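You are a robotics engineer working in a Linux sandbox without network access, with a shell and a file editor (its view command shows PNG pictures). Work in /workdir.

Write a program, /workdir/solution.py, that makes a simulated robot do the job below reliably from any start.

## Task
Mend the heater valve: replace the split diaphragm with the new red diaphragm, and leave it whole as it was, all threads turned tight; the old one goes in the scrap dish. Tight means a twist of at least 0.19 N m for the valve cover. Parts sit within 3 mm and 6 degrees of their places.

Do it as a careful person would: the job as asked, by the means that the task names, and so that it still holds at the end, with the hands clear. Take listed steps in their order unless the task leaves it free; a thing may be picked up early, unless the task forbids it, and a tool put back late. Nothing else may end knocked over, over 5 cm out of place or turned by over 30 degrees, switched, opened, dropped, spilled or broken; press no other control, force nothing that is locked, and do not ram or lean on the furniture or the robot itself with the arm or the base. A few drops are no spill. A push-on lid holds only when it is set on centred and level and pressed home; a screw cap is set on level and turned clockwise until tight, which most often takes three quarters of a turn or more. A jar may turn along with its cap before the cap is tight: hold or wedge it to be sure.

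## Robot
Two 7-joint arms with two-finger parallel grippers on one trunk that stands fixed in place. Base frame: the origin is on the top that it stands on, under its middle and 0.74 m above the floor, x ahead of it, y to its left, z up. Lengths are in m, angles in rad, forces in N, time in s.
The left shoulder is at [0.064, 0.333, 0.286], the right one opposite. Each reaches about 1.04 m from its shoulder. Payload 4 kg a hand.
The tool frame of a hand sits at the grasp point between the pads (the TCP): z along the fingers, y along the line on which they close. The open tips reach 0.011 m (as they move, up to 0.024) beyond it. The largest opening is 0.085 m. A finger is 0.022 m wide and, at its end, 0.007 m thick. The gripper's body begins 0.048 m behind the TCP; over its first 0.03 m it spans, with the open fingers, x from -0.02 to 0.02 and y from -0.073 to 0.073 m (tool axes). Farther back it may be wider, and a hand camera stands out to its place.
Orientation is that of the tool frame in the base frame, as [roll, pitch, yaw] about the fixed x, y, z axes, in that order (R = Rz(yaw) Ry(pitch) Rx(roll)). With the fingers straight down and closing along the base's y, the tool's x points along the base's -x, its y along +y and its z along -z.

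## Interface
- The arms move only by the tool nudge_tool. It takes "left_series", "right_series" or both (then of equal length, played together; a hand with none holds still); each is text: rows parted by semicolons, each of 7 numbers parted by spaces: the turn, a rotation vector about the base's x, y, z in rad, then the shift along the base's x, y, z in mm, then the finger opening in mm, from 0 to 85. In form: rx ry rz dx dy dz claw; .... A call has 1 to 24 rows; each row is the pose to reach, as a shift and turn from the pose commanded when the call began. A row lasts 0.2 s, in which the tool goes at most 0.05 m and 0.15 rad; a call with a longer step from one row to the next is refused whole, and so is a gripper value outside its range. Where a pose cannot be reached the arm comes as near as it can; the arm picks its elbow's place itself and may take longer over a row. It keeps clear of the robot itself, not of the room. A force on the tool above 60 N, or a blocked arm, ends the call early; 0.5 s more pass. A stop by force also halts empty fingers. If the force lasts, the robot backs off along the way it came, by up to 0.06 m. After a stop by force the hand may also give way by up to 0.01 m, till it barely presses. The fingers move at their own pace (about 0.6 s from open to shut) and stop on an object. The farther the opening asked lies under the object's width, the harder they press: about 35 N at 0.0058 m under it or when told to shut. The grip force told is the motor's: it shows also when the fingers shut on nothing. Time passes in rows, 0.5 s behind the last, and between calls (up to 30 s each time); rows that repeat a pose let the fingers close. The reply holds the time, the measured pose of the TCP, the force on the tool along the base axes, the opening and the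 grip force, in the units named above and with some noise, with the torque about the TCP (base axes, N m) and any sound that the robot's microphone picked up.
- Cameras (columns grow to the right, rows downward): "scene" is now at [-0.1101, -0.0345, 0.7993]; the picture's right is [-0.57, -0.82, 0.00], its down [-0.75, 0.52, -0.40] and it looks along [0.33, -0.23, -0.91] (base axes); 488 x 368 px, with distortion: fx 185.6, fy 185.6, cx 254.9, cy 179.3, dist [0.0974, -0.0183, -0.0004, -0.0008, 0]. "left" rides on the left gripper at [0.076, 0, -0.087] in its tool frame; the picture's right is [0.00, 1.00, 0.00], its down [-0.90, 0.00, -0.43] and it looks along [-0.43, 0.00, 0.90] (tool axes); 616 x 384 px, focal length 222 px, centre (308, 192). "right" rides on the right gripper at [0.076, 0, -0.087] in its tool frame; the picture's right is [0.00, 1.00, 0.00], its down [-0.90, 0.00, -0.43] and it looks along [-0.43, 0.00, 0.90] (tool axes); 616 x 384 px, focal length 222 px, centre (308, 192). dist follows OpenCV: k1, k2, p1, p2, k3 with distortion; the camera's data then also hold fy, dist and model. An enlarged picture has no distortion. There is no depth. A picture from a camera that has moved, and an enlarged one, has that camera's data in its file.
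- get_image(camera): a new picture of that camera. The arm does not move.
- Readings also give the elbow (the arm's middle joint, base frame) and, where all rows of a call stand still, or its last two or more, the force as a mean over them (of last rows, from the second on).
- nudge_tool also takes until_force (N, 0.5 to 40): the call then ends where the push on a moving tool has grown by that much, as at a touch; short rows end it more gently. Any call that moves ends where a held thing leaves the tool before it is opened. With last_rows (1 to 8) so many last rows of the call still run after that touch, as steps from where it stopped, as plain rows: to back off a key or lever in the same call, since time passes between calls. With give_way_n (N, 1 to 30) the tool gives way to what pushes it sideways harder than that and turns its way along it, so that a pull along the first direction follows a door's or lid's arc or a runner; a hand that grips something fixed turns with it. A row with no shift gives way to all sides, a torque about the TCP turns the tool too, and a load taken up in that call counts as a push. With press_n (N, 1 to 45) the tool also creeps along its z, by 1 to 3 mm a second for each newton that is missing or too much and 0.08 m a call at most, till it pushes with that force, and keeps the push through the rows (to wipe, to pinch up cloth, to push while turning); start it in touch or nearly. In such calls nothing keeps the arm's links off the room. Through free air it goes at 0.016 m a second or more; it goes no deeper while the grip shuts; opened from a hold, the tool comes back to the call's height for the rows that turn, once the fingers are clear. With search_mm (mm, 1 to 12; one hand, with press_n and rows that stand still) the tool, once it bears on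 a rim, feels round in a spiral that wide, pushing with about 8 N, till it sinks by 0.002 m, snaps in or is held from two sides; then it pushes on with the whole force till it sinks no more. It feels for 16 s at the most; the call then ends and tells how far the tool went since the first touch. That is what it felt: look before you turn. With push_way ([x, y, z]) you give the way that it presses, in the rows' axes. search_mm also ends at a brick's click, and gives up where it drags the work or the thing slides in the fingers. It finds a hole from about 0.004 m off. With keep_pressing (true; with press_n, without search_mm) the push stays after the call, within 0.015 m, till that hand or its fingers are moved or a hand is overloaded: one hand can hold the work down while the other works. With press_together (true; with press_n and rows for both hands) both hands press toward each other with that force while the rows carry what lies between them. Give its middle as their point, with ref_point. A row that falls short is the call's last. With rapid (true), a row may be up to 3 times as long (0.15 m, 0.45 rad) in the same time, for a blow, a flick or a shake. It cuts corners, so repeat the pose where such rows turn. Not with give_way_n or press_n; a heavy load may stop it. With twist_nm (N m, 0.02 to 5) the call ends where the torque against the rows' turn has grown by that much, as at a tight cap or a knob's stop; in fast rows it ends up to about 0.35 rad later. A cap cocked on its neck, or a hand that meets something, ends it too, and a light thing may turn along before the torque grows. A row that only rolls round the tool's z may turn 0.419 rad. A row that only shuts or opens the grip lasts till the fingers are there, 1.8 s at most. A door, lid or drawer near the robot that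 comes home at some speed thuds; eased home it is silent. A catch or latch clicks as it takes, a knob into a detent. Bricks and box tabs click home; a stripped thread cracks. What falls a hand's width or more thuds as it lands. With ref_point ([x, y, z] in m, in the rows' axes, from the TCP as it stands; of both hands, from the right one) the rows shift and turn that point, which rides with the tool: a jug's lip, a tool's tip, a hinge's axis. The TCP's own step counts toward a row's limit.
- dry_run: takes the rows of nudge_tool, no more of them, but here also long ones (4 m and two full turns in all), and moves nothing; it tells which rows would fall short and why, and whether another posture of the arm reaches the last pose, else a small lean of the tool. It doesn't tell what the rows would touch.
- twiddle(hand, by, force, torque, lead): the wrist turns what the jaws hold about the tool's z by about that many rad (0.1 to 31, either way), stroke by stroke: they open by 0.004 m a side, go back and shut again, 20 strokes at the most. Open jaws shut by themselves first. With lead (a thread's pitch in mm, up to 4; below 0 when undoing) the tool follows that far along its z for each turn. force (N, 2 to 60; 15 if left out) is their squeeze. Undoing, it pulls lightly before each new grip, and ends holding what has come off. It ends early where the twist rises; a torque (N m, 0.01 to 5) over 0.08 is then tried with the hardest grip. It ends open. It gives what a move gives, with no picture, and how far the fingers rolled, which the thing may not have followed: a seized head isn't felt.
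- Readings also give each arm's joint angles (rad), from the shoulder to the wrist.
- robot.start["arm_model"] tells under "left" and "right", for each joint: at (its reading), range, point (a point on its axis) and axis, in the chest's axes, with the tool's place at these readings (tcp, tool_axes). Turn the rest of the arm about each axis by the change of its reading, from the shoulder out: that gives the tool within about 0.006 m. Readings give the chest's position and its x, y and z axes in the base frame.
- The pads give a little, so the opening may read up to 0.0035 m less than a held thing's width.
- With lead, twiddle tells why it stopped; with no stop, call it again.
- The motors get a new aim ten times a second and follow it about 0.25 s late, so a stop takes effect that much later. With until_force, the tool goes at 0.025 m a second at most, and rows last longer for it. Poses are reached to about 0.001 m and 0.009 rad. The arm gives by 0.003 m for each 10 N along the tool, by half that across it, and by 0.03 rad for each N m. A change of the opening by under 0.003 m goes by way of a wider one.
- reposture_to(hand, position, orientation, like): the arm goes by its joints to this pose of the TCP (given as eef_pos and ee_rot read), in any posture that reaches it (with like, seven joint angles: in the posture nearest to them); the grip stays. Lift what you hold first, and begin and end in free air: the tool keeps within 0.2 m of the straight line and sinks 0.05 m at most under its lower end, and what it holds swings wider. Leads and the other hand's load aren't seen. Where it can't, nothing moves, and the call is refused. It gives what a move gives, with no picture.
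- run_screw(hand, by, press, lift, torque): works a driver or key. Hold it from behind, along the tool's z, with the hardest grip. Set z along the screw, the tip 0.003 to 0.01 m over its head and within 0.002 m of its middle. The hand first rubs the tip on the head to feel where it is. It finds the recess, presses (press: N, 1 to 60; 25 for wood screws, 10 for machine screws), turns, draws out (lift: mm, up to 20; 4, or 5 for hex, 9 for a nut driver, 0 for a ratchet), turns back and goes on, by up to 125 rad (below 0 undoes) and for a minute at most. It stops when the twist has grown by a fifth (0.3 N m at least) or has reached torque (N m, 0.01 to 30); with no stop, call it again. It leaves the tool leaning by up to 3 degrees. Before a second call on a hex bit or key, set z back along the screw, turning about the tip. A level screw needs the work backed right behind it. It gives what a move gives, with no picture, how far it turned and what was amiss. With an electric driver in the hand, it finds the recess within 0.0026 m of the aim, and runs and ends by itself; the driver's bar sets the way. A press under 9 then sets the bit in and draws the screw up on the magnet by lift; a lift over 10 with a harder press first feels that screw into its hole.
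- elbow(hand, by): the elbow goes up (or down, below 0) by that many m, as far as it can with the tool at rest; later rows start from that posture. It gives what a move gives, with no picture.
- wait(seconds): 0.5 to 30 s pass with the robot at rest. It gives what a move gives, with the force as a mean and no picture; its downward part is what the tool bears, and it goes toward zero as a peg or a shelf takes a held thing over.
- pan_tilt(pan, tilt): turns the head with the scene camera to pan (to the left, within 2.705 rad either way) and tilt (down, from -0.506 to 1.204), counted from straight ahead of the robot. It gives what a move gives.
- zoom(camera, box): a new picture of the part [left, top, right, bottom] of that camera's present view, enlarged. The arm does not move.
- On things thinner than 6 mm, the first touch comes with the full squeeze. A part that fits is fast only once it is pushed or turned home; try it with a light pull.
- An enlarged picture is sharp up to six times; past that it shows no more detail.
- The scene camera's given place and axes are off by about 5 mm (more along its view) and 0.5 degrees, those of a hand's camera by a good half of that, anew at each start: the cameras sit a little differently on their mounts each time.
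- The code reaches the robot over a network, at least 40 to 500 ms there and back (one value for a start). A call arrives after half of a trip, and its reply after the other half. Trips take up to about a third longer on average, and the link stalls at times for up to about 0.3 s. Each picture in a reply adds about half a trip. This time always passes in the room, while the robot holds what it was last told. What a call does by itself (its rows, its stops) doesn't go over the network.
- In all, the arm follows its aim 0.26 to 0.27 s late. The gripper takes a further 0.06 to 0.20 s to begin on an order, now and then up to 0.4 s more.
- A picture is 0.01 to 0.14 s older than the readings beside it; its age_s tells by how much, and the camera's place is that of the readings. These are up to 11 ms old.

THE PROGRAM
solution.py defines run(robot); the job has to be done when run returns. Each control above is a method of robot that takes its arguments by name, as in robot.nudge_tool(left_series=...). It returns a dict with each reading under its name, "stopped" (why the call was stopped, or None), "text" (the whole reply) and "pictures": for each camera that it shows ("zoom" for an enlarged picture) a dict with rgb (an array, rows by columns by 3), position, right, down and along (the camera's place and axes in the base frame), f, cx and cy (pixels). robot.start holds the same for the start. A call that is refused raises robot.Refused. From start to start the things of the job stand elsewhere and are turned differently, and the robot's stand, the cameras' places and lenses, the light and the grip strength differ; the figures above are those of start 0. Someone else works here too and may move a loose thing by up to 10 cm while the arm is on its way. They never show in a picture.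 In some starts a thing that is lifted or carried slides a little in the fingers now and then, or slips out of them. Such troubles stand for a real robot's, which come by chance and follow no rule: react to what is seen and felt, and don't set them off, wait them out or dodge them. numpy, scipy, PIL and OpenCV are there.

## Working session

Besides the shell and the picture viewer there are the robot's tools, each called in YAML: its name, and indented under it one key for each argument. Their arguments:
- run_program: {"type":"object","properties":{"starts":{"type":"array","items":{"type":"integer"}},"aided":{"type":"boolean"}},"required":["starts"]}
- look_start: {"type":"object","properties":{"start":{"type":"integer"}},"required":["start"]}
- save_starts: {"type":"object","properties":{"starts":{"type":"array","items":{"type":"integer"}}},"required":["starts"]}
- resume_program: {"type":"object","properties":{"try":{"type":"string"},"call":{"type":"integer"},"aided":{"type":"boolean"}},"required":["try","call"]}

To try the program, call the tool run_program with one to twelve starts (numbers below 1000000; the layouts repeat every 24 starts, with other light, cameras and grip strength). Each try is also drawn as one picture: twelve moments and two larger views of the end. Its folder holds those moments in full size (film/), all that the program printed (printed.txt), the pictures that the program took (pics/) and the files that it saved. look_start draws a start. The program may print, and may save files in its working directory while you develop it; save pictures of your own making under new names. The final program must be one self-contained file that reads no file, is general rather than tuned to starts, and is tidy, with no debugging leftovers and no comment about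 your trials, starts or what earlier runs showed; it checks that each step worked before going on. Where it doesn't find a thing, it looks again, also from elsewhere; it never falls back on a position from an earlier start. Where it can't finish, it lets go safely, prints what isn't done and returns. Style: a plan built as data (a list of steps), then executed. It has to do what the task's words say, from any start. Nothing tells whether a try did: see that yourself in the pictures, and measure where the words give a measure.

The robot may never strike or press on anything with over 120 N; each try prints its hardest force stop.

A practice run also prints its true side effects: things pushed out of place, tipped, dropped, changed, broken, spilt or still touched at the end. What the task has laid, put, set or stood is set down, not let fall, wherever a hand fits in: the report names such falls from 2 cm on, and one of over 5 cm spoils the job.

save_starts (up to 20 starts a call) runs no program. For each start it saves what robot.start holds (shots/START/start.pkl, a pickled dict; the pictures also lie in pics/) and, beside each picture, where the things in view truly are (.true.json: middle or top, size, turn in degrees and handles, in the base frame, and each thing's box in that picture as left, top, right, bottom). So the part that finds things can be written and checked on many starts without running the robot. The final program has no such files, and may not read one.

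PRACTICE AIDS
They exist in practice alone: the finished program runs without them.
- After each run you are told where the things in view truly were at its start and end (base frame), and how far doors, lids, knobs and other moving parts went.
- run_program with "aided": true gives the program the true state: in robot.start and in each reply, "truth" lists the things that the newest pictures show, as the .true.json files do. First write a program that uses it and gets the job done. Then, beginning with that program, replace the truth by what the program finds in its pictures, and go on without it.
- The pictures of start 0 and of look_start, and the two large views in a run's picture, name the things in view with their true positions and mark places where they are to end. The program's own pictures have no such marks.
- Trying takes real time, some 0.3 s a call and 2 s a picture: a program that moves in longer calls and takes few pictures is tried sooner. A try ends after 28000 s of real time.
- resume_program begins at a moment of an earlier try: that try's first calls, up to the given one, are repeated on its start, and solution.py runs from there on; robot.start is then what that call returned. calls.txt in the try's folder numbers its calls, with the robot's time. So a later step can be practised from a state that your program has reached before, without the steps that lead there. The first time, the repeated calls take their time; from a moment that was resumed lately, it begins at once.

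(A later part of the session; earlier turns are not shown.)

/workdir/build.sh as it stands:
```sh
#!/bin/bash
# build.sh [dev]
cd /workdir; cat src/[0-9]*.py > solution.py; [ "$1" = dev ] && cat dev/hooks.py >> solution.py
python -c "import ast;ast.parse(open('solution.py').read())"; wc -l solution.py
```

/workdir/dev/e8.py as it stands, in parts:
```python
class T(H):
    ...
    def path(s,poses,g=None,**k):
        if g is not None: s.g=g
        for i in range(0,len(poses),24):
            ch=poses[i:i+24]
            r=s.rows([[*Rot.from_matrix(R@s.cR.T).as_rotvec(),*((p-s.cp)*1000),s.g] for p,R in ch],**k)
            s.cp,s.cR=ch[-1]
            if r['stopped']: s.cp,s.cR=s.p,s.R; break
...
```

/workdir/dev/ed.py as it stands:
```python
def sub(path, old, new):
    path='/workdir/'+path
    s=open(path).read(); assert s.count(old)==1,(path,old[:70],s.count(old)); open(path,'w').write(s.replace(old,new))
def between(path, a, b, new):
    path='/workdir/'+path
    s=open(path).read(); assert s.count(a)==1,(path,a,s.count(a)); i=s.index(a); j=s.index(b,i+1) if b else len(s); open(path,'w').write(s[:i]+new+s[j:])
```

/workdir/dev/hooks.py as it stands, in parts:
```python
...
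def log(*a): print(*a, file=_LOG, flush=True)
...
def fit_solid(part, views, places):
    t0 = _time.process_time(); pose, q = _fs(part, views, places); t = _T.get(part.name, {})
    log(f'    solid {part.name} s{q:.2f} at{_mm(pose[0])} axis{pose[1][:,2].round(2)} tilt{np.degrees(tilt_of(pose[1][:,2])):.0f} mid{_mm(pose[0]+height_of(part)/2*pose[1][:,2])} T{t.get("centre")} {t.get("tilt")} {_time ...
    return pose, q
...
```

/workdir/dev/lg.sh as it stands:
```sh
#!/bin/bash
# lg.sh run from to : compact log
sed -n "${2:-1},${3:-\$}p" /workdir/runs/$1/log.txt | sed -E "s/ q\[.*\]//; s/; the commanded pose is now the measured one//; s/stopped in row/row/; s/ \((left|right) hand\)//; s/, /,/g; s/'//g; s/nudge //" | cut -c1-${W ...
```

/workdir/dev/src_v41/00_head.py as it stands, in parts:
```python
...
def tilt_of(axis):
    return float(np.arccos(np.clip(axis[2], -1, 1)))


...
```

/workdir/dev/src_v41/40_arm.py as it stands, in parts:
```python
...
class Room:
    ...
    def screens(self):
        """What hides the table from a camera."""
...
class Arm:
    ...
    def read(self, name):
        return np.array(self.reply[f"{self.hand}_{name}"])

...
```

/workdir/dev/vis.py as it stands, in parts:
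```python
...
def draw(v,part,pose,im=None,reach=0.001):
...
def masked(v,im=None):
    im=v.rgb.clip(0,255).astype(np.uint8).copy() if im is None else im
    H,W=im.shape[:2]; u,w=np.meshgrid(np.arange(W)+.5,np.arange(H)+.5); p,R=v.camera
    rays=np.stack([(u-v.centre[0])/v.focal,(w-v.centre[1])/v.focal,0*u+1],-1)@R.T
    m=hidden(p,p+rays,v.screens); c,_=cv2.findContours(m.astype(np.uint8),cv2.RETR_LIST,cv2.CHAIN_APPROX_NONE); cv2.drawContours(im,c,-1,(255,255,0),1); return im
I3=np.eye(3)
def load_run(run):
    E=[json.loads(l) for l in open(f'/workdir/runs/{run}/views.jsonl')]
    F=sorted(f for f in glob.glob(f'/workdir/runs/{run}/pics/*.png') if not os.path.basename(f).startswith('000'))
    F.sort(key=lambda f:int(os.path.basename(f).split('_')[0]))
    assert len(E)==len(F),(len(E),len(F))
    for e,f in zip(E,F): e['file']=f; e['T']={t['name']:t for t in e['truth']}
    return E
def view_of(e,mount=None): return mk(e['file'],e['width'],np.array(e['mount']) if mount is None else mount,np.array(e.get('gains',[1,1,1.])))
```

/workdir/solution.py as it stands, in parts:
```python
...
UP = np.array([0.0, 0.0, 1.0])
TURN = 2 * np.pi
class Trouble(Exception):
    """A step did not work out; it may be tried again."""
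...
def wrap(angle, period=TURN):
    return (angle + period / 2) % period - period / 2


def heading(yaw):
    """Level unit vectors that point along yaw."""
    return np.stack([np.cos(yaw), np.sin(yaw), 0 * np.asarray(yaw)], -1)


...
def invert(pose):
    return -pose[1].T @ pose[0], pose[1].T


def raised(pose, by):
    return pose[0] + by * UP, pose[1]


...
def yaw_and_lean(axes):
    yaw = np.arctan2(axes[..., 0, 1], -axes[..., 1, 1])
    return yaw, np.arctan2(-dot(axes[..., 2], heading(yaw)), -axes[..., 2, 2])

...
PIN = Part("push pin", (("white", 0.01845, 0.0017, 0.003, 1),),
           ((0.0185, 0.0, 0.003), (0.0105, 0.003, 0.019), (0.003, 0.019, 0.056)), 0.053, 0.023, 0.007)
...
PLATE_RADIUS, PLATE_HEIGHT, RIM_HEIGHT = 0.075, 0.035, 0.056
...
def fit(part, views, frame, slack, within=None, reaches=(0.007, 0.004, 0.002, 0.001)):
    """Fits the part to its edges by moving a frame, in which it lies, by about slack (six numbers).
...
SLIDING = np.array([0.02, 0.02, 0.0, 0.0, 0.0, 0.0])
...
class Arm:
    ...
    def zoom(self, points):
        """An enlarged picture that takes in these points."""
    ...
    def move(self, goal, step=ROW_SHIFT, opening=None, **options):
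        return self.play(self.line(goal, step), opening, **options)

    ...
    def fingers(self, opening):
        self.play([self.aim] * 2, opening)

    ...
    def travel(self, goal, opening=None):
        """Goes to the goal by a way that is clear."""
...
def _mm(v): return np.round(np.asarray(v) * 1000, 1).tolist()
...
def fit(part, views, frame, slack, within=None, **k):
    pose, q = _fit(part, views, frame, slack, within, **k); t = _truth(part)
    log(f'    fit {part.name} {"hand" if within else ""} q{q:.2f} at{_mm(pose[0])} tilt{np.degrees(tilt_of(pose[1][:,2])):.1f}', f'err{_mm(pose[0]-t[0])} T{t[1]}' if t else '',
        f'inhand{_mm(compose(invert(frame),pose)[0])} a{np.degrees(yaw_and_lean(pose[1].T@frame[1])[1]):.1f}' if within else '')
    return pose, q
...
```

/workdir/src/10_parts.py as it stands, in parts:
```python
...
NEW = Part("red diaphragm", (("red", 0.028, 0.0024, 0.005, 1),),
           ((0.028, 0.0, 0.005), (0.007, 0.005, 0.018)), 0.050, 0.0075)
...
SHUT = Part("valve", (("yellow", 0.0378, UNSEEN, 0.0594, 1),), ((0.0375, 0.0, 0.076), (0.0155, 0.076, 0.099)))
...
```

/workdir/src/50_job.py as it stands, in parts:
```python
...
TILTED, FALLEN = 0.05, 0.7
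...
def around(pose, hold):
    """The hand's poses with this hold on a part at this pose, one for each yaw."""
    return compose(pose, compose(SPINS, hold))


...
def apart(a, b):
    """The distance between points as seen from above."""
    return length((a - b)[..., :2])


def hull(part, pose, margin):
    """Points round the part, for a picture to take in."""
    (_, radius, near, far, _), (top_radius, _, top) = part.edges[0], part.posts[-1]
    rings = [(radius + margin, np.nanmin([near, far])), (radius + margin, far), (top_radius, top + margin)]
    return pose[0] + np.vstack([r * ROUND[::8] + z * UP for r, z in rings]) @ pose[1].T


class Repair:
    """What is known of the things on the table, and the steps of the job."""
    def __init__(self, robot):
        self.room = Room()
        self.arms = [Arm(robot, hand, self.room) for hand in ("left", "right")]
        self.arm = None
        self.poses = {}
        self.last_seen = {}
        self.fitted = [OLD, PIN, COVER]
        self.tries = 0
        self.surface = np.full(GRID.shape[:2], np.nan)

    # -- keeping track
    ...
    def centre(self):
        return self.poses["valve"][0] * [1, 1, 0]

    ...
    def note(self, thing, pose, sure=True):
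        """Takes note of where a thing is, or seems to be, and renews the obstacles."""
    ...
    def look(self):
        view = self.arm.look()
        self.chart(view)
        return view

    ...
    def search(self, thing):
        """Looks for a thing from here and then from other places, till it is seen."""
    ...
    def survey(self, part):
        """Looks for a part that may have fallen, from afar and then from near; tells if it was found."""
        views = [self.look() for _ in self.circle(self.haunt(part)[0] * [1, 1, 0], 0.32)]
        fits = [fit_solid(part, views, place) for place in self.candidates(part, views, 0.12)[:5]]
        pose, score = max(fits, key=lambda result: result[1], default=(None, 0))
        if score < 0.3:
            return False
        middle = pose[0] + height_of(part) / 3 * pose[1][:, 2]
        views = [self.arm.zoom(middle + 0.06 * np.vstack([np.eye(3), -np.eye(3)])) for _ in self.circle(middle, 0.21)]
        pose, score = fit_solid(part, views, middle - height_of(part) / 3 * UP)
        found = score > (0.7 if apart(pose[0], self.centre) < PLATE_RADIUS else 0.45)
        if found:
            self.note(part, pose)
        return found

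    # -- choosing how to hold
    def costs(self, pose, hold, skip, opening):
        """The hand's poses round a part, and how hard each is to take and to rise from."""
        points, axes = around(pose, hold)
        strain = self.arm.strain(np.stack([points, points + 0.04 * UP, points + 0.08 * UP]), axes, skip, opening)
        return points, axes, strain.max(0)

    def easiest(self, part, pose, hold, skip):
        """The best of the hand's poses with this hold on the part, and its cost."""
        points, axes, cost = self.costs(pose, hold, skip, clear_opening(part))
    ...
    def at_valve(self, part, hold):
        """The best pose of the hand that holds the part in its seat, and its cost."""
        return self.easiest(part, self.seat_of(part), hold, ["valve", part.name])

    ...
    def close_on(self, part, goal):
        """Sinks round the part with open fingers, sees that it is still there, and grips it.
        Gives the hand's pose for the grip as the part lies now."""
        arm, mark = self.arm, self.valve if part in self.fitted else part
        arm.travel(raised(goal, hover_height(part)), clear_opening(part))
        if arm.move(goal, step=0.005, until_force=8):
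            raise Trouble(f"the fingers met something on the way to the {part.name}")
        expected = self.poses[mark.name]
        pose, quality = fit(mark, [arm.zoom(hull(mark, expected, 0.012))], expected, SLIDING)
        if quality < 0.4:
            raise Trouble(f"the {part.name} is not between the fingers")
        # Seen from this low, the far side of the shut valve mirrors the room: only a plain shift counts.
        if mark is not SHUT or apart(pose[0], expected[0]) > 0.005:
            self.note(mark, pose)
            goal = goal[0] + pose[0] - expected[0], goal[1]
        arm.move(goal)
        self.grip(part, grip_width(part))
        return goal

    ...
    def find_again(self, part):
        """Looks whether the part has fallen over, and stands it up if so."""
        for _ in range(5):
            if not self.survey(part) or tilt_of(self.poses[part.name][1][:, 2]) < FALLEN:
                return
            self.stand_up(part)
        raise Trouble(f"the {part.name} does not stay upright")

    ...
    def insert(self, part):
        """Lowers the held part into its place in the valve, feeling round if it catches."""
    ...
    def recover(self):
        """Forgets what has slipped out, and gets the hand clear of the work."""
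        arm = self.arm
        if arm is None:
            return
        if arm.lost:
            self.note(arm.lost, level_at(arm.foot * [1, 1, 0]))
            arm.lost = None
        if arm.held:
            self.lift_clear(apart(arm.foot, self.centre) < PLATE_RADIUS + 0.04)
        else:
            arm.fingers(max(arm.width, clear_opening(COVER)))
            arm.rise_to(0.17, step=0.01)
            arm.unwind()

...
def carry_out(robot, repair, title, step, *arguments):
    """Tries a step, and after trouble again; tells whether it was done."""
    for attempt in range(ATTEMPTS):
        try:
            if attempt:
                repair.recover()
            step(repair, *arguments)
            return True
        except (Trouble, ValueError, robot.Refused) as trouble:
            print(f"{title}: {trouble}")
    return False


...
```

```bash
cd /workdir; dev/lg.sh 043_start91 | awk '/== screw the cover/{p=1} p' | head -40 | cut -c1-170; dev/lg.sh 043_start346 | grep -B8 -A75 "slipped out" | cut -c1-190
```

```text
== screw the cover tight
  211 r x11  t434.5 p[249.9,-361.4,158.1] y45 l9.5 F[1.0,-0.5,0.6] M[-0.01,0.03,-0.01]  w0.0531 g0.0 
  212 zoom right
    fit valve  q1.00 at[247.8,-363.1,4.8] tilt0.0 err[1.8,-0.1,4.8] T0 
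  213 r x5  t436.8 p[250.7,-360.9,158.7] y15 l20.2 F[-0.1,0.0,-0.2] M[0.0,0.04,-0.01]  w0.0531 g0.0 
  214 r x10 {until_force: 8} t439.5 p[250.4,-361.0,110.8] y15 l20.1 F[0.1,0.0,0.1] M[0.0,0.0,-0.01]  w0.0531 g0.1 
  215 zoom right
    fit valve  q0.33 at[254.8,-362.7,4.8] tilt0.0 err[8.8,0.3,4.8] T0 
!! Trouble(the valve cover is not between the fingers) [screw_on_cover,grip_cover,close_on]
  216 r x2  t441.1 p[250.4,-361.0,110.9] y15 l20.0 F[0.2,-0.7,-1.0] M[0.01,0.05,-0.01]  w0.0531 g0.0 
  217 r x6  t443.0 p[250.1,-360.9,170.4] y15 l19.9 F[-0.2,0.3,-0.4] M[0.0,0.02,0.0]  w0.0531 g0.2 
== screw the cover tight
  218 r x1  t444.1 p[250.2,-360.9,158.5] y15 l20.1 F[0.3,0.6,-0.4] M[-0.04,-0.01,0.01]  w0.0531 g0.0 
  219 zoom right
    fit valve  q0.61 at[248.3,-363.0,5.4] tilt0.0 err[2.3,-0.0,5.4] T0 
    spot valve -> [250.0,-362.0,0.0] 0.1s
    fit valve  q0.66 at[248.2,-363.0,5.4] tilt0.0 err[2.2,-0.0,5.4] T0 
  220 r x1  t445.8 p[251.4,-360.7,158.5] y15 l20.0 F[0.3,-0.7,-0.6] M[0.03,-0.04,0.02]  w0.0531 g0.1 
  221 r x10 {until_force: 8} t448.5 p[251.2,-360.7,111.2] y15 l20.1 F[-0.2,0.7,-0.1] M[-0.01,0.01,-0.02]  w0.0531 g0.0 
  222 zoom right
    fit valve  q0.33 at[255.7,-362.2,5.4] tilt0.0 err[9.7,0.8,5.4] T0 
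!! Trouble(the valve cover is not between the fingers) [screw_on_cover,grip_cover,close_on]
  223 r x2  t450.1 p[251.2,-360.7,111.1] y15 l20.0 F[0.7,0.3,0.0] M[-0.01,0.01,0.01]  w0.0531 g0.1 
  224 r x6  t452.0 p[250.8,-361.8,170.5] y15 l19.9 F[0.2,-0.2,0.2] M[0.02,0.03,0.0]  w0.0531 g0.1 
== screw the cover tight
  225 r x1  t453.1 p[250.9,-361.3,159.0] y15 l20.1 F[0.1,0.3,0.3] M[-0.06,0.02,-0.01]  w0.0531 g0.0 
  226 zoom right
    fit valve  q0.61 at[248.2,-363.2,5.3] tilt0.0 err[2.2,-0.2,5.3] T0 
    spot valve -> [250.0,-362.0,0.0] 0.1s
    fit valve  q0.66 at[248.1,-363.2,5.4] tilt0.0 err[2.1,-0.2,5.4] T0 
  227 r x1  t454.8 p[250.9,-361.2,159.2] y15 l20.0 F[1.0,-0.3,-0.6] M[-0.03,-0.02,0.0]  w0.0531 g0.1 
  228 r x10 {until_force: 8} t457.5 p[251.1,-361.1,111.0] y15 l20.1 F[-0.2,0.0,0.8] M[0.02,0.0,0.03]  w0.0531 g0.1 
  229 zoom right
    fit valve  q0.28 at[255.7,-361.8,5.4] tilt0.0 err[9.7,1.2,5.4] T0 
!! Trouble(the valve cover is not between the fingers) [screw_on_cover,grip_cover,close_on]
  230 r x2  t459.1 p[251.1,-361.1,111.1] y15 l20.0 F[0.2,0.1,-0.2] M[0.01,-0.02,0.02]  w0.0531 g0.1 
  231 r x6  t461.0 p[250.6,-361.6,171.0] y15 l19.9 F[-1.0,1.2,-0.6] M[-0.02,-0.01,0.0]  w0.0531 g0.1 
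== screw the cover tight
  232 r x1  t462.0 p[250.8,-361.5,159.0] y15 l20.1 F[0.1,-0.7,0.4] M[-0.01,0.0,-0.01]  w0.0531 g0.0 
  233 zoom right
  129 l x1  t296.0 p[247.9,63.5,32.7] y-38 l10.0 F[0.1,0.4,0.1] M[0.03,0.01,-0.01]  w0.0363 g0.0 
  130 l x2  t297.6 p[248.1,63.3,32.7] y-37 l10.0 F[-0.2,0.0,-0.4] M[-0.01,-0.01,0.0]  w0.0138 g24.7 
  131 l x7 {until_force: 9} t299.7 p[248.1,63.4,44.6] y-37 l10.0 F[-0.1,0.4,0.3] M[0.02,-0.02,-0.01]  w0.0138 g24.7 
  132 l x1  t300.6 p[247.8,63.9,55.2] y-37 l9.9 F[-0.1,-1.0,0.2] M[-0.01,-0.01,-0.01] foot[246.3,65.0,23.0] w0.0138 g25.0 
  133 l x14  t304.3 p[247.3,217.1,103.2] y0 l9.8 F[-0.1,-0.1,0.1] M[-0.03,-0.01,-0.01] foot[245.5,217.0,71.0] w0.0138 g24.9 
  134 zoom left
    fit valve  q0.92 at[286.3,266.3,0.0] tilt0.0 err[-0.7,0.3,0.0] T0 
  135 l x5  t306.5 p[274.4,247.7,102.6] y10 l10.0 F[-1.0,0.3,0.2] M[0.05,-0.02,0.02] foot[272.5,247.3,70.4] w0.0001 g19.8 STOP row 5: the held thing left the tool
!! Trouble(the red diaphragm slipped out of the fingers) [fit_in,insert,travel,play]
  136 l x2  t308.2 p[274.3,247.5,102.7] y10 l10.0 F[0.2,-0.1,0.6] M[0.0,-0.02,0.0]  w0.0534 g0.1 
  137 l x7  t310.4 p[274.2,247.6,171.0] y10 l9.9 F[0.2,-0.2,0.4] M[-0.04,0.0,0.01]  w0.0534 g0.2 
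== fit the red diaphragm
  138 l x4  t312.2 p[275.5,248.4,92.3] y7 l9.6 F[0.1,-0.7,-0.2] M[0.0,0.0,0.01]  w0.0534 g0.0 
  139 zoom left
    fit red diaphragm  q0.00 at[272.5,247.3,0.0] tilt0.0 err[-22.5,31.3,-20.0] T70 
    spot red diaphragm -> [282.0,210.0,4.0] 0.1s
    fit red diaphragm  q0.23 at[282.3,201.2,12.7] tilt14.5 err[-12.7,-14.8,-7.3] T70 
  140 get_image left
    spot red diaphragm -> [278.0,218.0,4.0] 0.1s
  141 l x2  t314.7 p[279.9,217.3,97.2] y-0 l9.6 F[0.3,-0.6,-0.6] M[0.01,-0.02,-0.02]  w0.0534 g0.1 
  142 zoom left
    fit red diaphragm  q0.94 at[292.3,224.6,26.5] tilt68.5 err[-2.7,8.6,6.5] T70 
  143 l x16  t319.2 p[292.2,224.8,157.8] y89 l-0.1 F[-0.1,0.5,-0.4] M[0.03,-0.02,0.03]  w0.0534 g0.0 
  144 zoom left
    fit red diaphragm  q0.66 at[292.3,224.3,26.3] tilt65.7 err[-2.7,8.3,6.3] T70 
    fit red diaphragm  q0.09 at[292.3,223.0,26.7] tilt15.7 err[-2.7,7.0,6.7] T70 
!! Trouble(there is no clear way) [fit_in,pick_up,approach,travel]
  145 l x2  t322.0 p[292.2,224.8,157.8] y90 l-0.1 F[0.4,-0.1,0.4] M[0.0,0.0,-0.01]  w0.0534 g0.0 
  146 l x2  t323.1 p[292.5,224.9,170.9] y90 l-0.0 F[0.4,0.1,-0.4] M[-0.01,-0.04,-0.01]  w0.0534 g0.0 
== fit the red diaphragm
  147 l x6  t325.7 p[292.7,344.7,182.0] y90 l28.7 F[0.6,0.8,-0.4] M[-0.01,0.0,0.01]  w0.0851 g0.0 
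  148 get_image left
  149 l x17  t330.5 p[403.1,174.5,182.0] y-25 l28.6 F[0.4,-0.4,-0.1] M[0.0,0.03,-0.02]  w0.0851 g0.1 
  150 get_image left
  151 l x17  t335.7 p[201.7,145.3,181.2] y-139 l28.7 F[0.8,-0.3,0.2] M[0.02,0.0,-0.02]  w0.0851 g0.0 
  152 get_image left
    solid red diaphragm s0.62 at[291.2,224.9,25.3] axis[ 0.27 -0.9   0.34] tilt70 mid[293.6,216.8,28.3] T[0.295,0.216,0.029] 70 1s
  153 l x6  t340.1 p[261.3,192.3,132.9] y-140 l28.7 F[0.2,1.0,-0.7] M[0.01,0.0,-0.01]  w0.0851 g0.0 
  154 zoom left
  155 l x17  t344.8 p[330.8,202.2,133.0] y-26 l28.5 F[0.6,0.7,-0.7] M[0.0,0.0,0.02]  w0.0851 g0.1 
  156 zoom left
  157 l x17  t349.7 p[293.6,260.4,132.2] y89 l28.6 F[-0.5,0.9,-0.6] M[-0.09,0.05,-0.03]  w0.0851 g0.0 
  158 zoom left
    solid red diaphragm s0.65 at[293.4,219.3,27.7] axis[-0.23  0.92 -0.31] tilt108 mid[291.3,227.6,24.9] T[0.295,0.216,0.029] 70 1s
!! Trouble(there is no clear way) [fit_in,pick_up,approach,travel]
  159 l x2  t353.1 p[293.3,260.1,132.7] y89 l28.6 F[0.5,0.3,-0.7] M[0.0,0.0,0.0]  w0.0851 g0.1 
  160 l x4  t354.7 p[293.5,261.0,171.1] y89 l28.5 F[0.2,0.8,-0.9] M[-0.02,0.01,-0.03]  w0.0851 g0.1 
== fit the red diaphragm
!! Trouble(there is no clear way) [fit_in,pick_up,approach,travel]
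  161 l x2  t356.5 p[293.4,261.1,170.8] y89 l28.6 F[-0.1,-0.4,-0.9] M[-0.01,-0.01,0.03]  w0.0851 g0.0 
  162 l x1  t357.4 p[293.4,261.1,170.8] y89 l28.6 F[0.1,0.2,-0.2] M[0.02,0.05,-0.03]  w0.0851 g0.0 
== fit the red diaphragm
  163 l x4  t359.1 p[290.8,344.8,181.8] y90 l28.6 F[0.9,0.8,-1.5] M[-0.01,0.01,-0.01]  w0.0851 g0.2 
  164 get_image left
  165 l x17  t364.0 p[401.8,174.4,181.9] y-25 l28.5 F[-0.4,-0.1,0.8] M[0.01,0.0,-0.04]  w0.0851 g0.0 
  166 get_image left
  167 l x17  t369.2 p[201.5,144.6,181.3] y-139 l28.7 F[0.0,-0.2,0.1] M[-0.01,-0.03,-0.01]  w0.0851 g0.1 
  168 get_image left
    solid red diaphragm s0.62 at[292.7,220.7,27.0] axis[-0.26  0.91 -0.33] tilt109 mid[290.4,228.9,24.0] T[0.295,0.216,0.029] 70 1s
  169 l x6  t374.0 p[260.4,198.6,131.5] y-139 l28.7 F[-0.3,-0.8,0.2] M[0.0,0.02,-0.02]  w0.0851 g0.0 
  170 zoom left
  171 l x17  t378.7 p[329.3,209.4,130.5] y-24 l28.6 F[0.6,-0.6,-0.5] M[0.0,-0.01,-0.05]  w0.0851 g0.0 
  172 zoom left
  173 l x17  t383.4 p[290.8,268.2,130.6] y90 l28.4 F[-0.3,0.7,0.3] M[0.0,0.0,0.02]  w0.0851 g0.0 
  174 zoom left
    solid red diaphragm s0.65 at[293.3,219.2,27.7] axis[-0.23  0.92 -0.31] tilt108 mid[291.2,227.5,24.9] T[0.295,0.216,0.029] 70 1s
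!! Trouble(there is no clear way) [fit_in,pick_up,approach,travel]
  175 l x2  t386.8 p[290.8,268.0,130.5] y90 l28.3 F[-0.4,-0.8,0.3] M[0.02,0.0,0.02]  w0.0851 g0.1 
  176 l x4  t388.4 p[290.5,267.8,171.4] y90 l28.3 F[-0.2,-0.1,0.7] M[0.04,-0.01,-0.01]  w0.0851 g0.0 
== fit the red diaphragm
!! Trouble(there is no clear way) [fit_in,pick_up,approach,travel]
  177 l x2  t390.1 p[290.5,267.9,171.1] y90 l28.3 F[0.2,0.0,0.8] M[0.01,0.0,0.0]  w0.0851 g0.1 
  178 l x1  t391.1 p[290.5,267.9,171.1] y90 l28.3 F[-0.6,0.9,0.6] M[0.01,0.0,-0.01]  w0.0851 g0.0 
== fit the red diaphragm
  179 l x4  t392.9 p[291.3,345.2,181.7] y90 l28.5 F[0.0,-0.1,-0.7] M[-0.01,0.0,0.01]  w0.0851 g0.1 
  180 get_image left
  181 l x17  t397.7 p[403.0,174.3,181.5] y-25 l28.5 F[-0.2,-0.7,-0.7] M[0.0,0.0,-0.02]  w0.0851 g0.0 
  182 get_image left
  183 l x17  t402.9 p[200.7,144.4,181.0] y-140 l28.5 F[0.9,-0.4,0.9] M[-0.01,0.0,0.0]  w0.0851 g0.0 
  184 get_image left
    solid red diaphragm s0.62 at[291.9,224.9,25.1] axis[ 0.25 -0.9   0.34] tilt70 mid[294.2,216.8,28.2] T[0.295,0.216,0.029] 70 1s
  185 l x6  t407.5 p[262.3,192.1,132.4] y-140 l28.6 F[0.5,-0.9,-0.4] M[0.0,-0.01,-0.01]  w0.0851 g0.0 
  186 zoom left
  187 l x17  t412.2 p[331.2,201.6,132.8] y-26 l28.5 F[-0.5,-0.3,-0.6] M[0.02,0.0,0.02]  w0.0851 g0.1 
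```

View /workdir/runs/043_start346/film.png

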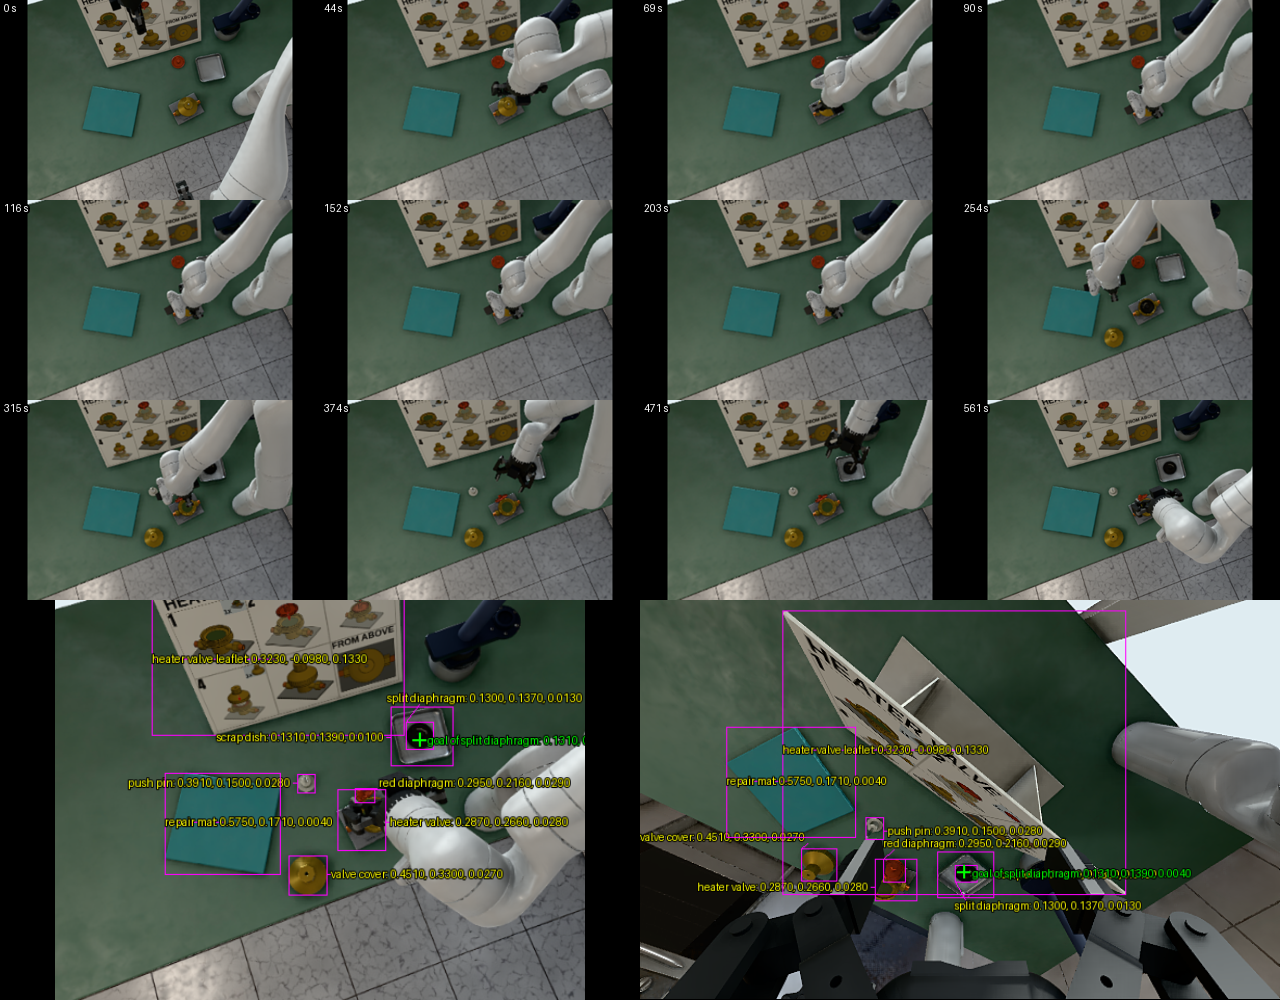

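```bash
cd /workdir; cat > /tmp/p6.py <<'E'
import sys; sys.path.insert(0,'/workdir/dev')
from vis import *
from PIL import Image
E=load_run('043_start346'); ims=[masked(view_of(e)) for e in E if e['n'] in (142,144,154,156,158)]
E=load_run('043_start91'); e=[e for e in E if e['n']==215][0]; v=view_of(e)
ims.append(draw(v,SHUT,(np.array([0.2468,-0.363,0.0048]),I3),masked(v),0.007))
ims=[cv2.resize(i,(616,384)) for i in ims]
Image.fromarray(np.vstack([np.hstack(ims[i:i+2]) for i in (0,2,4)])).save('/tmp/p1.png')
E
python3 /tmp/p6.py
```

```text
(no output)
```

View /tmp/p1.png

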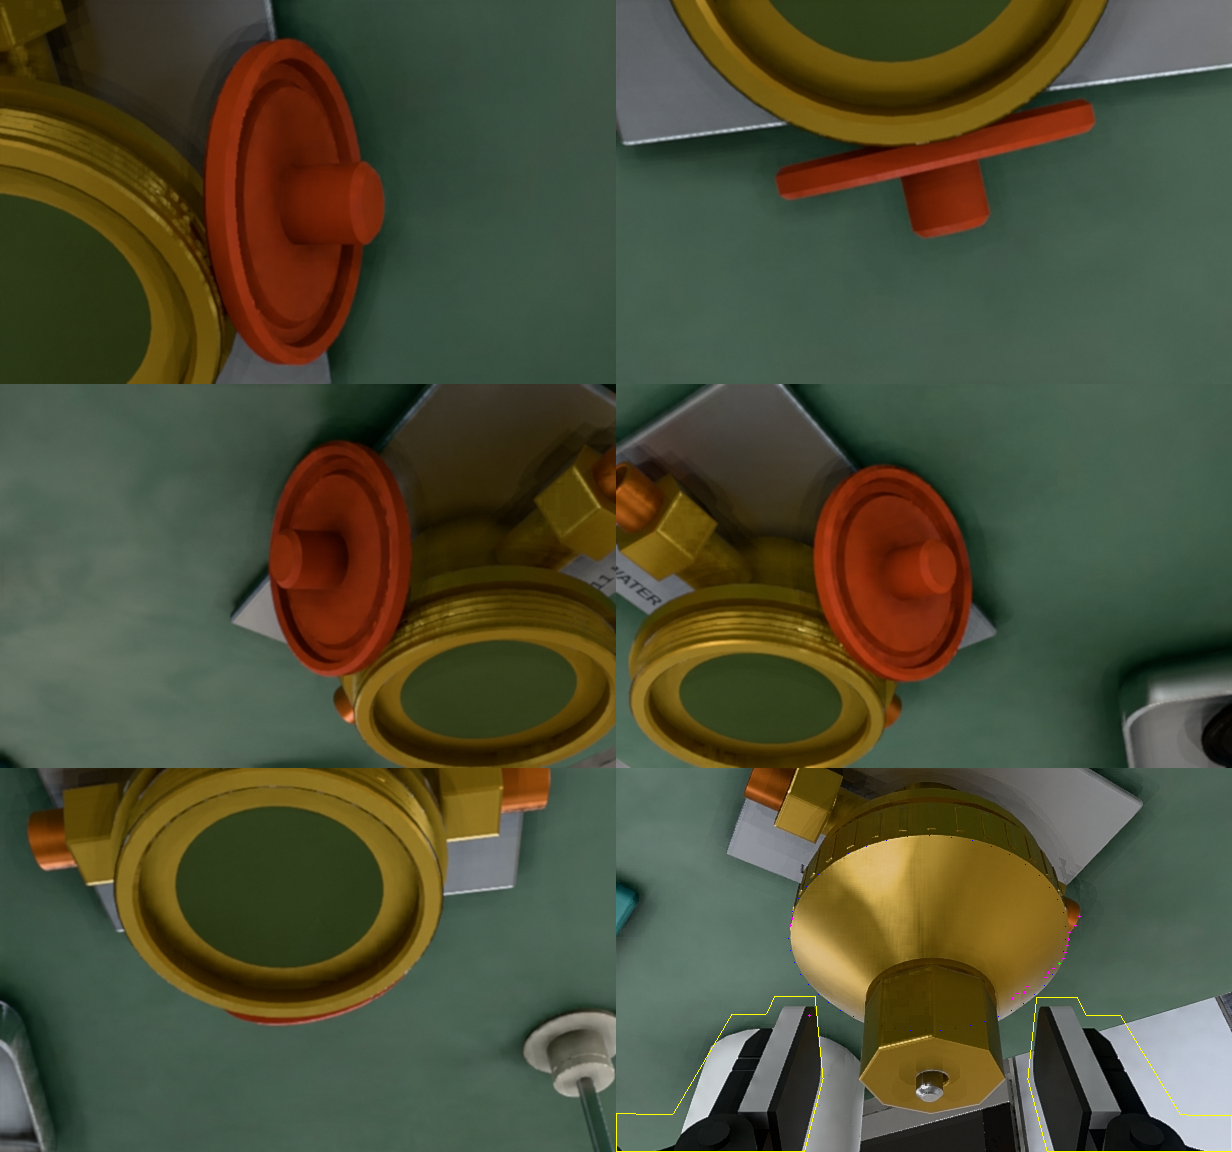

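```bash
cd /workdir; python3 - <<'E'
import json,glob,numpy as np,re
n=0;mx=[]
for f in sorted(glob.glob('runs/0*/views.jsonl')):
    P=[t['centre'] for l in open(f) for t in json.loads(l)['truth'] if t['name']=='heater valve']
    if len(P)>1:
        P=np.array(P); n+=1; mx.append((np.linalg.norm(np.diff(P,axis=0),axis=1).max().round(3),f))
print(n,sorted(mx)[::-1][:8])
# low views of the shut valve: quality and error
rows=[]
for f in sorted(glob.glob('runs/0[34]*/log.txt')):
    L=open(f).read().split('\n')
    for i,l in enumerate(L):
        m=re.match(r'\s+fit valve  q([\d.]+) at(\[.*?\]) .*err(\[.*?\])',l)
        if m and "'until_force': 8" in L[i-2] and re.search(r' w0\.05[23]',L[i-2]):
            e=eval(m[3]); rows.append((float(m[1]),round(float(np.hypot(*e[:2])),1),f))
print(len(rows)); print(sorted(rows)[:25]); print(sorted(rows,key=lambda r:-r[1])[:25])
E
ls dev; grep -n "drop" -il dev/*.py
```

```text
151 [(np.float64(0.01), 'runs/018_start52/views.jsonl'), (np.float64(0.006), 'runs/034_start114/views.jsonl'), (np.float64(0.006), 'runs/024_start61/views.jsonl'), (np.float64(0.004), 'runs/040_start331/views.jsonl'), (np.float64(0.004), 'runs/032_start83/views.jsonl'), (np.float64(0.004), 'runs/031_start70/views.jsonl'), (np.float64(0.004), 'runs/030_start70/views.jsonl'), (np.float64(0.004), 'runs/027_start66/views.jsonl')]
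156
[(0.28, 9.8, 'runs/043_start91/log.txt'), (0.31, 9.3, 'runs/043_start91/log.txt'), (0.31, 10.0, 'runs/043_start91/log.txt'), (0.33, 8.8, 'runs/043_start91/log.txt'), (0.33, 9.7, 'runs/043_start91/log.txt'), (0.33, 10.2, 'runs/043_start91/log.txt'), (0.33, 10.5, 'runs/043_start91/log.txt'), (0.33, 10.8, 'runs/043_start91/log.txt'), (0.4, 0.9, 'runs/032_start76/log.txt'), (0.44, 1.0, 'runs/034_start107/log.txt'), (0.45, 2.1, 'runs/043_start91/log.txt'), (0.5, 0.9, 'runs/043_start343/log.txt'), (0.5, 1.5, 'runs/043_start340/log.txt'), (0.52, 0.4, 'runs/040_start335/log.txt'), (0.54, 1.3, 'runs/036_start9/log.txt'), (0.54, 3.0, 'runs/032_start83/log.txt'), (0.57, 0.9, 'runs/043_start337/log.txt'), (0.58, 1.2, 'runs/032_start79/log.txt'), (0.59, 0.7, 'runs/033_start88/log.txt'), (0.59, 1.3, 'runs/034_start99/log.txt'), (0.6, 1.0, 'runs/043_start339/log.txt'), (0.62, 0.6, 'runs/032_start73/log.txt'), (0.62, 1.0, 'runs/041_start335/log.txt'), (0.63, 0.7, 'runs/034_start100/log.txt'), (0.65, 1.0, 'runs/033_start95/log.txt')]
[(0.33, 10.8, 'runs/043_start91/log.txt'), (0.33, 10.5, 'runs/043_start91/log.txt'), (0.33, 10.2, 'runs/043_start91/log.txt'), (0.31, 10.0, 'runs/043_start91/log.txt'), (0.28, 9.8, 'runs/043_start91/log.txt'), (0.33, 9.7, 'runs/043_start91/log.txt'), (0.31, 9.3, 'runs/043_start91/log.txt'), (0.33, 8.8, 'runs/043_start91/log.txt'), (0.74, 4.9, 'runs/033_start91/log.txt'), (0.68, 3.7, 'runs/040_start331/log.txt'), (0.77, 3.5, 'runs/040_start331/log.txt'), (0.54, 3.0, 'runs/032_start83/log.txt'), (0.74, 2.9, 'runs/033_start94/log.txt'), (0.84, 2.6, 'runs/030_start66/log.txt'), (0.83, 2.5, 'runs/043_start91/log.txt'), (0.92, 2.4, 'runs/030_start66/log.txt'), (1.0, 2.4, 'runs/030_start70/log.txt'), (1.0, 2.3, 'runs/032_start72/log.txt'), (0.89, 2.1, 'runs/031_start66/log.txt'),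 (0.89, 2.1, 'runs/031_start66/log.txt'), (0.45, 2.1, 'runs/043_start91/log.txt'), (1.0, 1.9, 'runs/030_start63/log.txt'), (0.97, 1.9, 'runs/031_start67/log.txt'), (0.97, 1.9, 'runs/032_start72/log.txt'), (1.0, 1.9, 'runs/041_start203/log.txt')]
cols.py
data.py
drop.py
drop2.py
e1.py
e2.py
e3.py
e4.py
e5.py
e6.py
e7.py
e8.py
e9.py
ed.py
exp1.py
exp_loose.py
exp_top.py
face.py
fake.py
hooks.py
inject.py
lg.sh
lib0.py
maps.py
moved.py
ov.py
qr.py
solution_v38.py
src_v41
sum.sh
t_b.py
t_c2.py
t_cal.py
t_circ.py
t_d.py
t_false.py
t_find.py
t_fl.py
t_geo.py
t_h.py
t_pin.py
t_s.py
t_s2.py
t_tour.py
t_w.py
t_w2.py
t_w3.py
t_w4.py
t_x.py
tr.sh
vis.py
yaws.py
dev/drop2.py
```

```bash
cd /workdir; cat dev/drop2.py; sed -n 40,110p src/00_head.py; python3 - <<'E'
import glob,re,numpy as np
for name in('valve cover','push pin','red diaphragm','valve'):
    rows=[]
    for f in sorted(glob.glob('runs/0[34]*/log.txt')):
        L=open(f).read().split('\n')
        for i,l in enumerate(L):
            m=re.match(r'\s+fit '+name+r'  q([\d.]+) at(\[.*?\]) .*err(\[.*?\])',l)
            if m and "'until_force': 8" in L[i-2] and not (name=='valve' and re.search(r' w0\.05[23]',L[i-2])):
                e=eval(m[3]); rows.append((float(m[1]),round(float(np.hypot(*e[:2])),1)))
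    print(name,len(rows),sorted(rows)[:22])
E
```

```text
# ======== development only: let the cover fall back on the valve once; measure the breakaway twist at the end
_lc = Repair.lift_clear; _ONCE = []
def _lift(self, of_valve):
    arm = self.arm
    if not _ONCE:
        _ONCE.append(1); arm.move(raised(arm.aim, 0.01)); arm.fingers(0.04); log('DROPPED')
        arm.lost, arm.held = arm.held, None
        raise Trouble('DEV dropped')
    _lc(self, of_valve)
Repair.lift_clear = _lift
_rg = Repair.regrip
def _regrip(self, *a):
    r = _rg(self, *a)
    if OLD in self.fitted: self.arm.look(); log('yaw', _T['heater valve']['yaw'], _T['valve cover']['yaw'], _T['valve cover']['centre'], _T['valve cover']['tilt'])
    return r
Repair.regrip = _regrip
def _break(self):
    arm = self.arm; start, _ = self.grip_cover(1); log('BREAK'); start = arm.pose
    for k in range(1, 9):
        arm.play([self.screwed(start, 0.03 * k)] * 4, **FIRM_PRESS); arm.twist_about(self.centre)
    arm.fingers(0.055); arm.rise_to(0.2)
PLAN = PLAN[:4]


def heading(yaw):
    """Level unit vectors that point along yaw."""
    return np.stack([np.cos(yaw), np.sin(yaw), 0 * np.asarray(yaw)], -1)


def turn_by(vector):
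    return Rotation.from_rotvec(vector).as_matrix()


def turn_of(axes):
    return Rotation.from_matrix(axes).as_rotvec()


def tipped_to(axis):
    """The least turn that takes the vertical to this axis."""
    normal = np.cross(UP, axis) + [1e-9, 0.0, 0.0]
    return turn_by(unit(normal) * np.arctan2(length(normal), axis[..., 2])[..., None])


def tilt_of(axis):
    return float(np.arccos(np.clip(axis[2], -1, 1)))


def compose(a, b):
    return a[0] + (a[1] @ b[0][..., None])[..., 0], a[1] @ b[1]


def invert(pose):
    return -pose[1].T @ pose[0], pose[1].T


def raised(pose, by):
    return pose[0] + by * UP, pose[1]


def hand_axes(yaw, lean):
    """Tool axes with a level closing line, the camera on the side of yaw, and the wrist
    leaning toward that side by lean."""
    yaw, lean = np.broadcast_arrays(yaw, lean)
    side, c, s = heading(yaw), np.cos(lean)[..., None], np.sin(lean)[..., None]
    x, z = c * side - s * UP, -s * side - c * UP
    return np.stack([x, np.cross(z, x), z], -1)


def yaw_and_lean(axes):
    yaw = np.arctan2(axes[..., 0, 1], -axes[..., 1, 1])
    return yaw, np.arctan2(-dot(axes[..., 2], heading(yaw)), -axes[..., 2, 2])
valve cover 81 [(0.5, 0.8), (0.6, 1.7), (0.61, 1.8), (0.62, 1.2), (0.62, 2.2), (0.63, 1.4), (0.63, 2.1), (0.64, 0.4), (0.65, 1.7), (0.66, 2.1), (0.7, 0.8), (0.7, 1.1), (0.72, 1.2), (0.72, 1.6), (0.73, 0.8), (0.73, 1.0), (0.74, 1.7), (0.75, 0.5), (0.76, 1.4), (0.77, 1.5), (0.8, 2.1), (0.82, 0.4)]
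push pin 82 [(0.0, 67.7), (0.0, 76.2), (0.0, 84.6), (0.0, 86.3), (0.82, 0.4), (0.82, 0.4), (0.82, 0.5), (0.82, 1.5), (0.82, 2.2), (0.83, 0.2), (0.83, 0.3), (0.83, 0.5), (0.83, 0.6), (0.83, 0.7), (0.83, 0.8), (0.83, 0.8), (0.83, 0.8), (0.83, 0.8), (0.83, 0.9), (0.83, 0.9), (0.83, 1.0), (0.83, 1.1)]
red diaphragm 78 [(0.0, 53.8), (0.0, 65.7), (0.0, 70.1), (0.9, 1.0), (0.9, 3.5), (0.97, 1.3), (0.98, 1.8), (0.98, 2.2), (0.98, 2.2), (0.99, 1.6), (1.0, 0.0), (1.0, 0.3), (1.0, 0.3), (1.0, 0.3), (1.0, 0.3), (1.0, 0.4), (1.0, 0.4), (1.0, 0.4), (1.0, 0.4), (1.0, 0.5), (1.0, 0.5), (1.0, 0.6)]
valve 148 [(0.64, 0.4), (0.64, 1.2), (0.65, 1.2), (0.66, 1.2), (0.67, 0.6), (0.68, 1.7), (0.69, 1.1), (0.69, 1.2), (0.72, 0.4), (0.72, 0.5), (0.72, 0.8), (0.72, 1.4), (0.73, 1.1), (0.74, 0.1), (0.74, 0.5), (0.75, 0.7), (0.75, 0.8), (0.76, 1.4), (0.77, 0.5), (0.77, 0.5), (0.77, 1.0), (0.77, 1.9)]
```

```bash
cd /workdir; cat > /tmp/p7.py <<'E'
import sys; sys.path.insert(0,'/workdir/dev')
from vis import *
E=load_run('043_start346')
for ns in((148,150,152),(154,156,158),(170,172,174)):
  for scr in(0,1,2):
    V=[view_of(e) for e in E if e['n'] in ns]; c=np.array([e for e in E if e['n']==ns[0]][0]['valve'])*[1,1,0]
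    if scr:
        bot=0.03 if scr==1 else 0.0
        bx=np.array([[[-x,-y,bot],[x,y,0.055]] for x,y in((0.033,0.012),(0.025,0.025),(0.012,0.033))])
        for v in V: v.screens['valve']=((c,I3),bx)
    p,s=fit_solid(NEW,V,np.array([0.293,0.219,0.02]))
    print(ns,scr,round(s,2),p[0].round(4),p[1][:,2].round(2),np.degrees(tilt_of(p[1][:,2])).round())
E
python3 /tmp/p7.py
```

```text
(148, 150, 152) 0 0.62 [0.2914 0.2251 0.0255] [ 0.26 -0.9   0.34] 70.0
(148, 150, 152) 1 0.63 [0.2914 0.2258 0.0252] [ 0.27 -0.88  0.38] 68.0
(148, 150, 152) 2 0.63 [0.2914 0.2259 0.0252] [ 0.27 -0.88  0.38] 67.0
(154, 156, 158) 0 0.65 [0.2917 0.2238 0.0263] [ 0.22 -0.92  0.32] 71.0
(154, 156, 158) 1 0.7 [0.2929 0.2195 0.0273] [-0.23  0.92 -0.33] 109.0
(154, 156, 158) 2 0.7 [0.2917 0.2245 0.0256] [ 0.22 -0.92  0.32] 71.0
(170, 172, 174) 0 0.64 [0.2929 0.2195 0.0279] [-0.23  0.92 -0.31] 108.0
(170, 172, 174) 1 0.68 [0.2928 0.2195 0.0273] [-0.21  0.92 -0.33] 109.0
(170, 172, 174) 2 0.68 [0.2928 0.2195 0.0273] [-0.21  0.92 -0.33] 110.0
```

```bash
cd /workdir; python3 - <<'E'
import sys; sys.path.insert(0,'dev')
from ed import sub
p='src/50_job.py'
sub(p,'''        expected = self.poses[mark.name]
        pose, quality = fit(mark, [arm.zoom(hull(mark, expected, 0.012))], expected, SLIDING)
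        if quality < 0.4:
            raise Trouble(f"the {part.name} is not between the fingers")
        # Seen from this low, the far side of the shut valve mirrors the room: only a plain shift counts.
        if mark is not SHUT or apart(pose[0], expected[0]) > 0.005:
            self.note(mark, pose)
''','''        # Seen from this low, the shut valve mirrors the room; there the grip alone has to tell.
        if mark is not SHUT:
            expected = self.poses[mark.name]
            pose, quality = fit(mark, [arm.zoom(hull(mark, expected, 0.012))], expected, SLIDING)
            if quality < 0.4:
                raise Trouble(f"the {part.name} is not between the fingers")
            self.note(mark, pose)
''')
sub(p,'''        self.tries = 0
        self.surface''','''        self.tries = 0
        self.bad_yaws = []
        self.surface''')
sub(p,'''        """The hand's poses round a part, and how hard each is to take and to rise from."""
        points, axes = around(pose, hold)
        strain = self.arm.strain(np.stack([points, points + 0.04 * UP, points + 0.08 * UP]), axes, skip, opening)
        return points, axes, strain.max(0)
''','''        """The hand's poses round a part, and how hard each is to take and to rise from.
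        Sides from which the present step has gone wrong count as harder."""
        points, axes = around(pose, hold)
        strain = self.arm.strain(np.stack([points, points + 0.04 * UP, points + 0.08 * UP]), axes, skip, opening)
        offsets = wrap(yaw_and_lean(axes)[0][:, None] - self.bad_yaws)
        return points, axes, strain.max(0) + 0.1 * np.exp(-4 * offsets ** 2).sum(1)
''')
sub(p,'''        if arm is None:
            return
        if arm.lost:''','''        if arm is None:
            return
        self.bad_yaws.append(yaw_and_lean(arm.aim[1])[0])
        if arm.lost:''')
sub(p,'''    """Tries a step, and after trouble again; tells whether it was done."""
''','''    """Tries a step, and after trouble again; tells whether it was done."""
    repair.bad_yaws.clear()
''')
sub(p,'''            if not self.survey(part) or tilt_of(self.poses[part.name][1][:, 2]) < FALLEN:
                return
''','''            self.survey(part)
            if tilt_of(self.poses[part.name][1][:, 2]) < FALLEN:
                return
''')
sub(p,'''from afar and then from near; tells if it was found."""''','''from afar and then from near."""''')
sub(p,'''        if score < 0.3:
            return False
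''','''        if score < 0.3:
            return
''')
sub(p,'''        found = score > (0.7 if apart(pose[0], self.centre) < PLATE_RADIUS else 0.45)
        if found:
            self.note(part, pose)
        return found
''','''        if score > (0.7 if apart(pose[0], self.centre) < PLATE_RADIUS else 0.45):
            self.note(part, pose)
''')
E
cat > dev/drop3.py <<'E'

# ---- practice only: let go of a part beside the valve, to try the picking up of fallen parts
_DROPS = {NEW.name: 2, PIN.name: 1}
_ins = Repair.insert
def _insert(self, part):
    a = self.arm
    if _DROPS.get(part.name):
        rng = np.random.default_rng(int(1e6 * abs(self.centre[0])) + _DROPS[part.name])
        goal = self.at_valve(part, invert(a.in_hand))[0]
        off = rng.uniform(0.018, 0.05) * heading(rng.uniform(0, TURN))
        g = raised((goal[0] + off, goal[1]), self.valve_top + a.sag + 0.006 - part.seat)
        a.travel(raised(goal, self.valve_top + a.sag + 0.006 - part.seat))
        _DROPS[part.name] -= 1
        if a.strain(*g) < 0.7: a.move(g, step=0.01)
        a.move(raised(a.aim, -0.008))
        a.lost, a.held = a.held, None; a.fingers(a.width + 0.012); a.look()
        log('## DROPPED', part.name, _mm(off), _T.get(part.name, {}).get('centre'), _T.get(part.name, {}).get('tilt'))
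        raise Trouble('DEV dropped')
    _ins(self, part)
Repair.insert = _insert
ATTEMPTS, FRESH_STARTS = 14, 0
PLAN = PLAN[:8]
E
./build.sh dev; cat dev/drop3.py >> solution.py
```

```text
1805 solution.py
```

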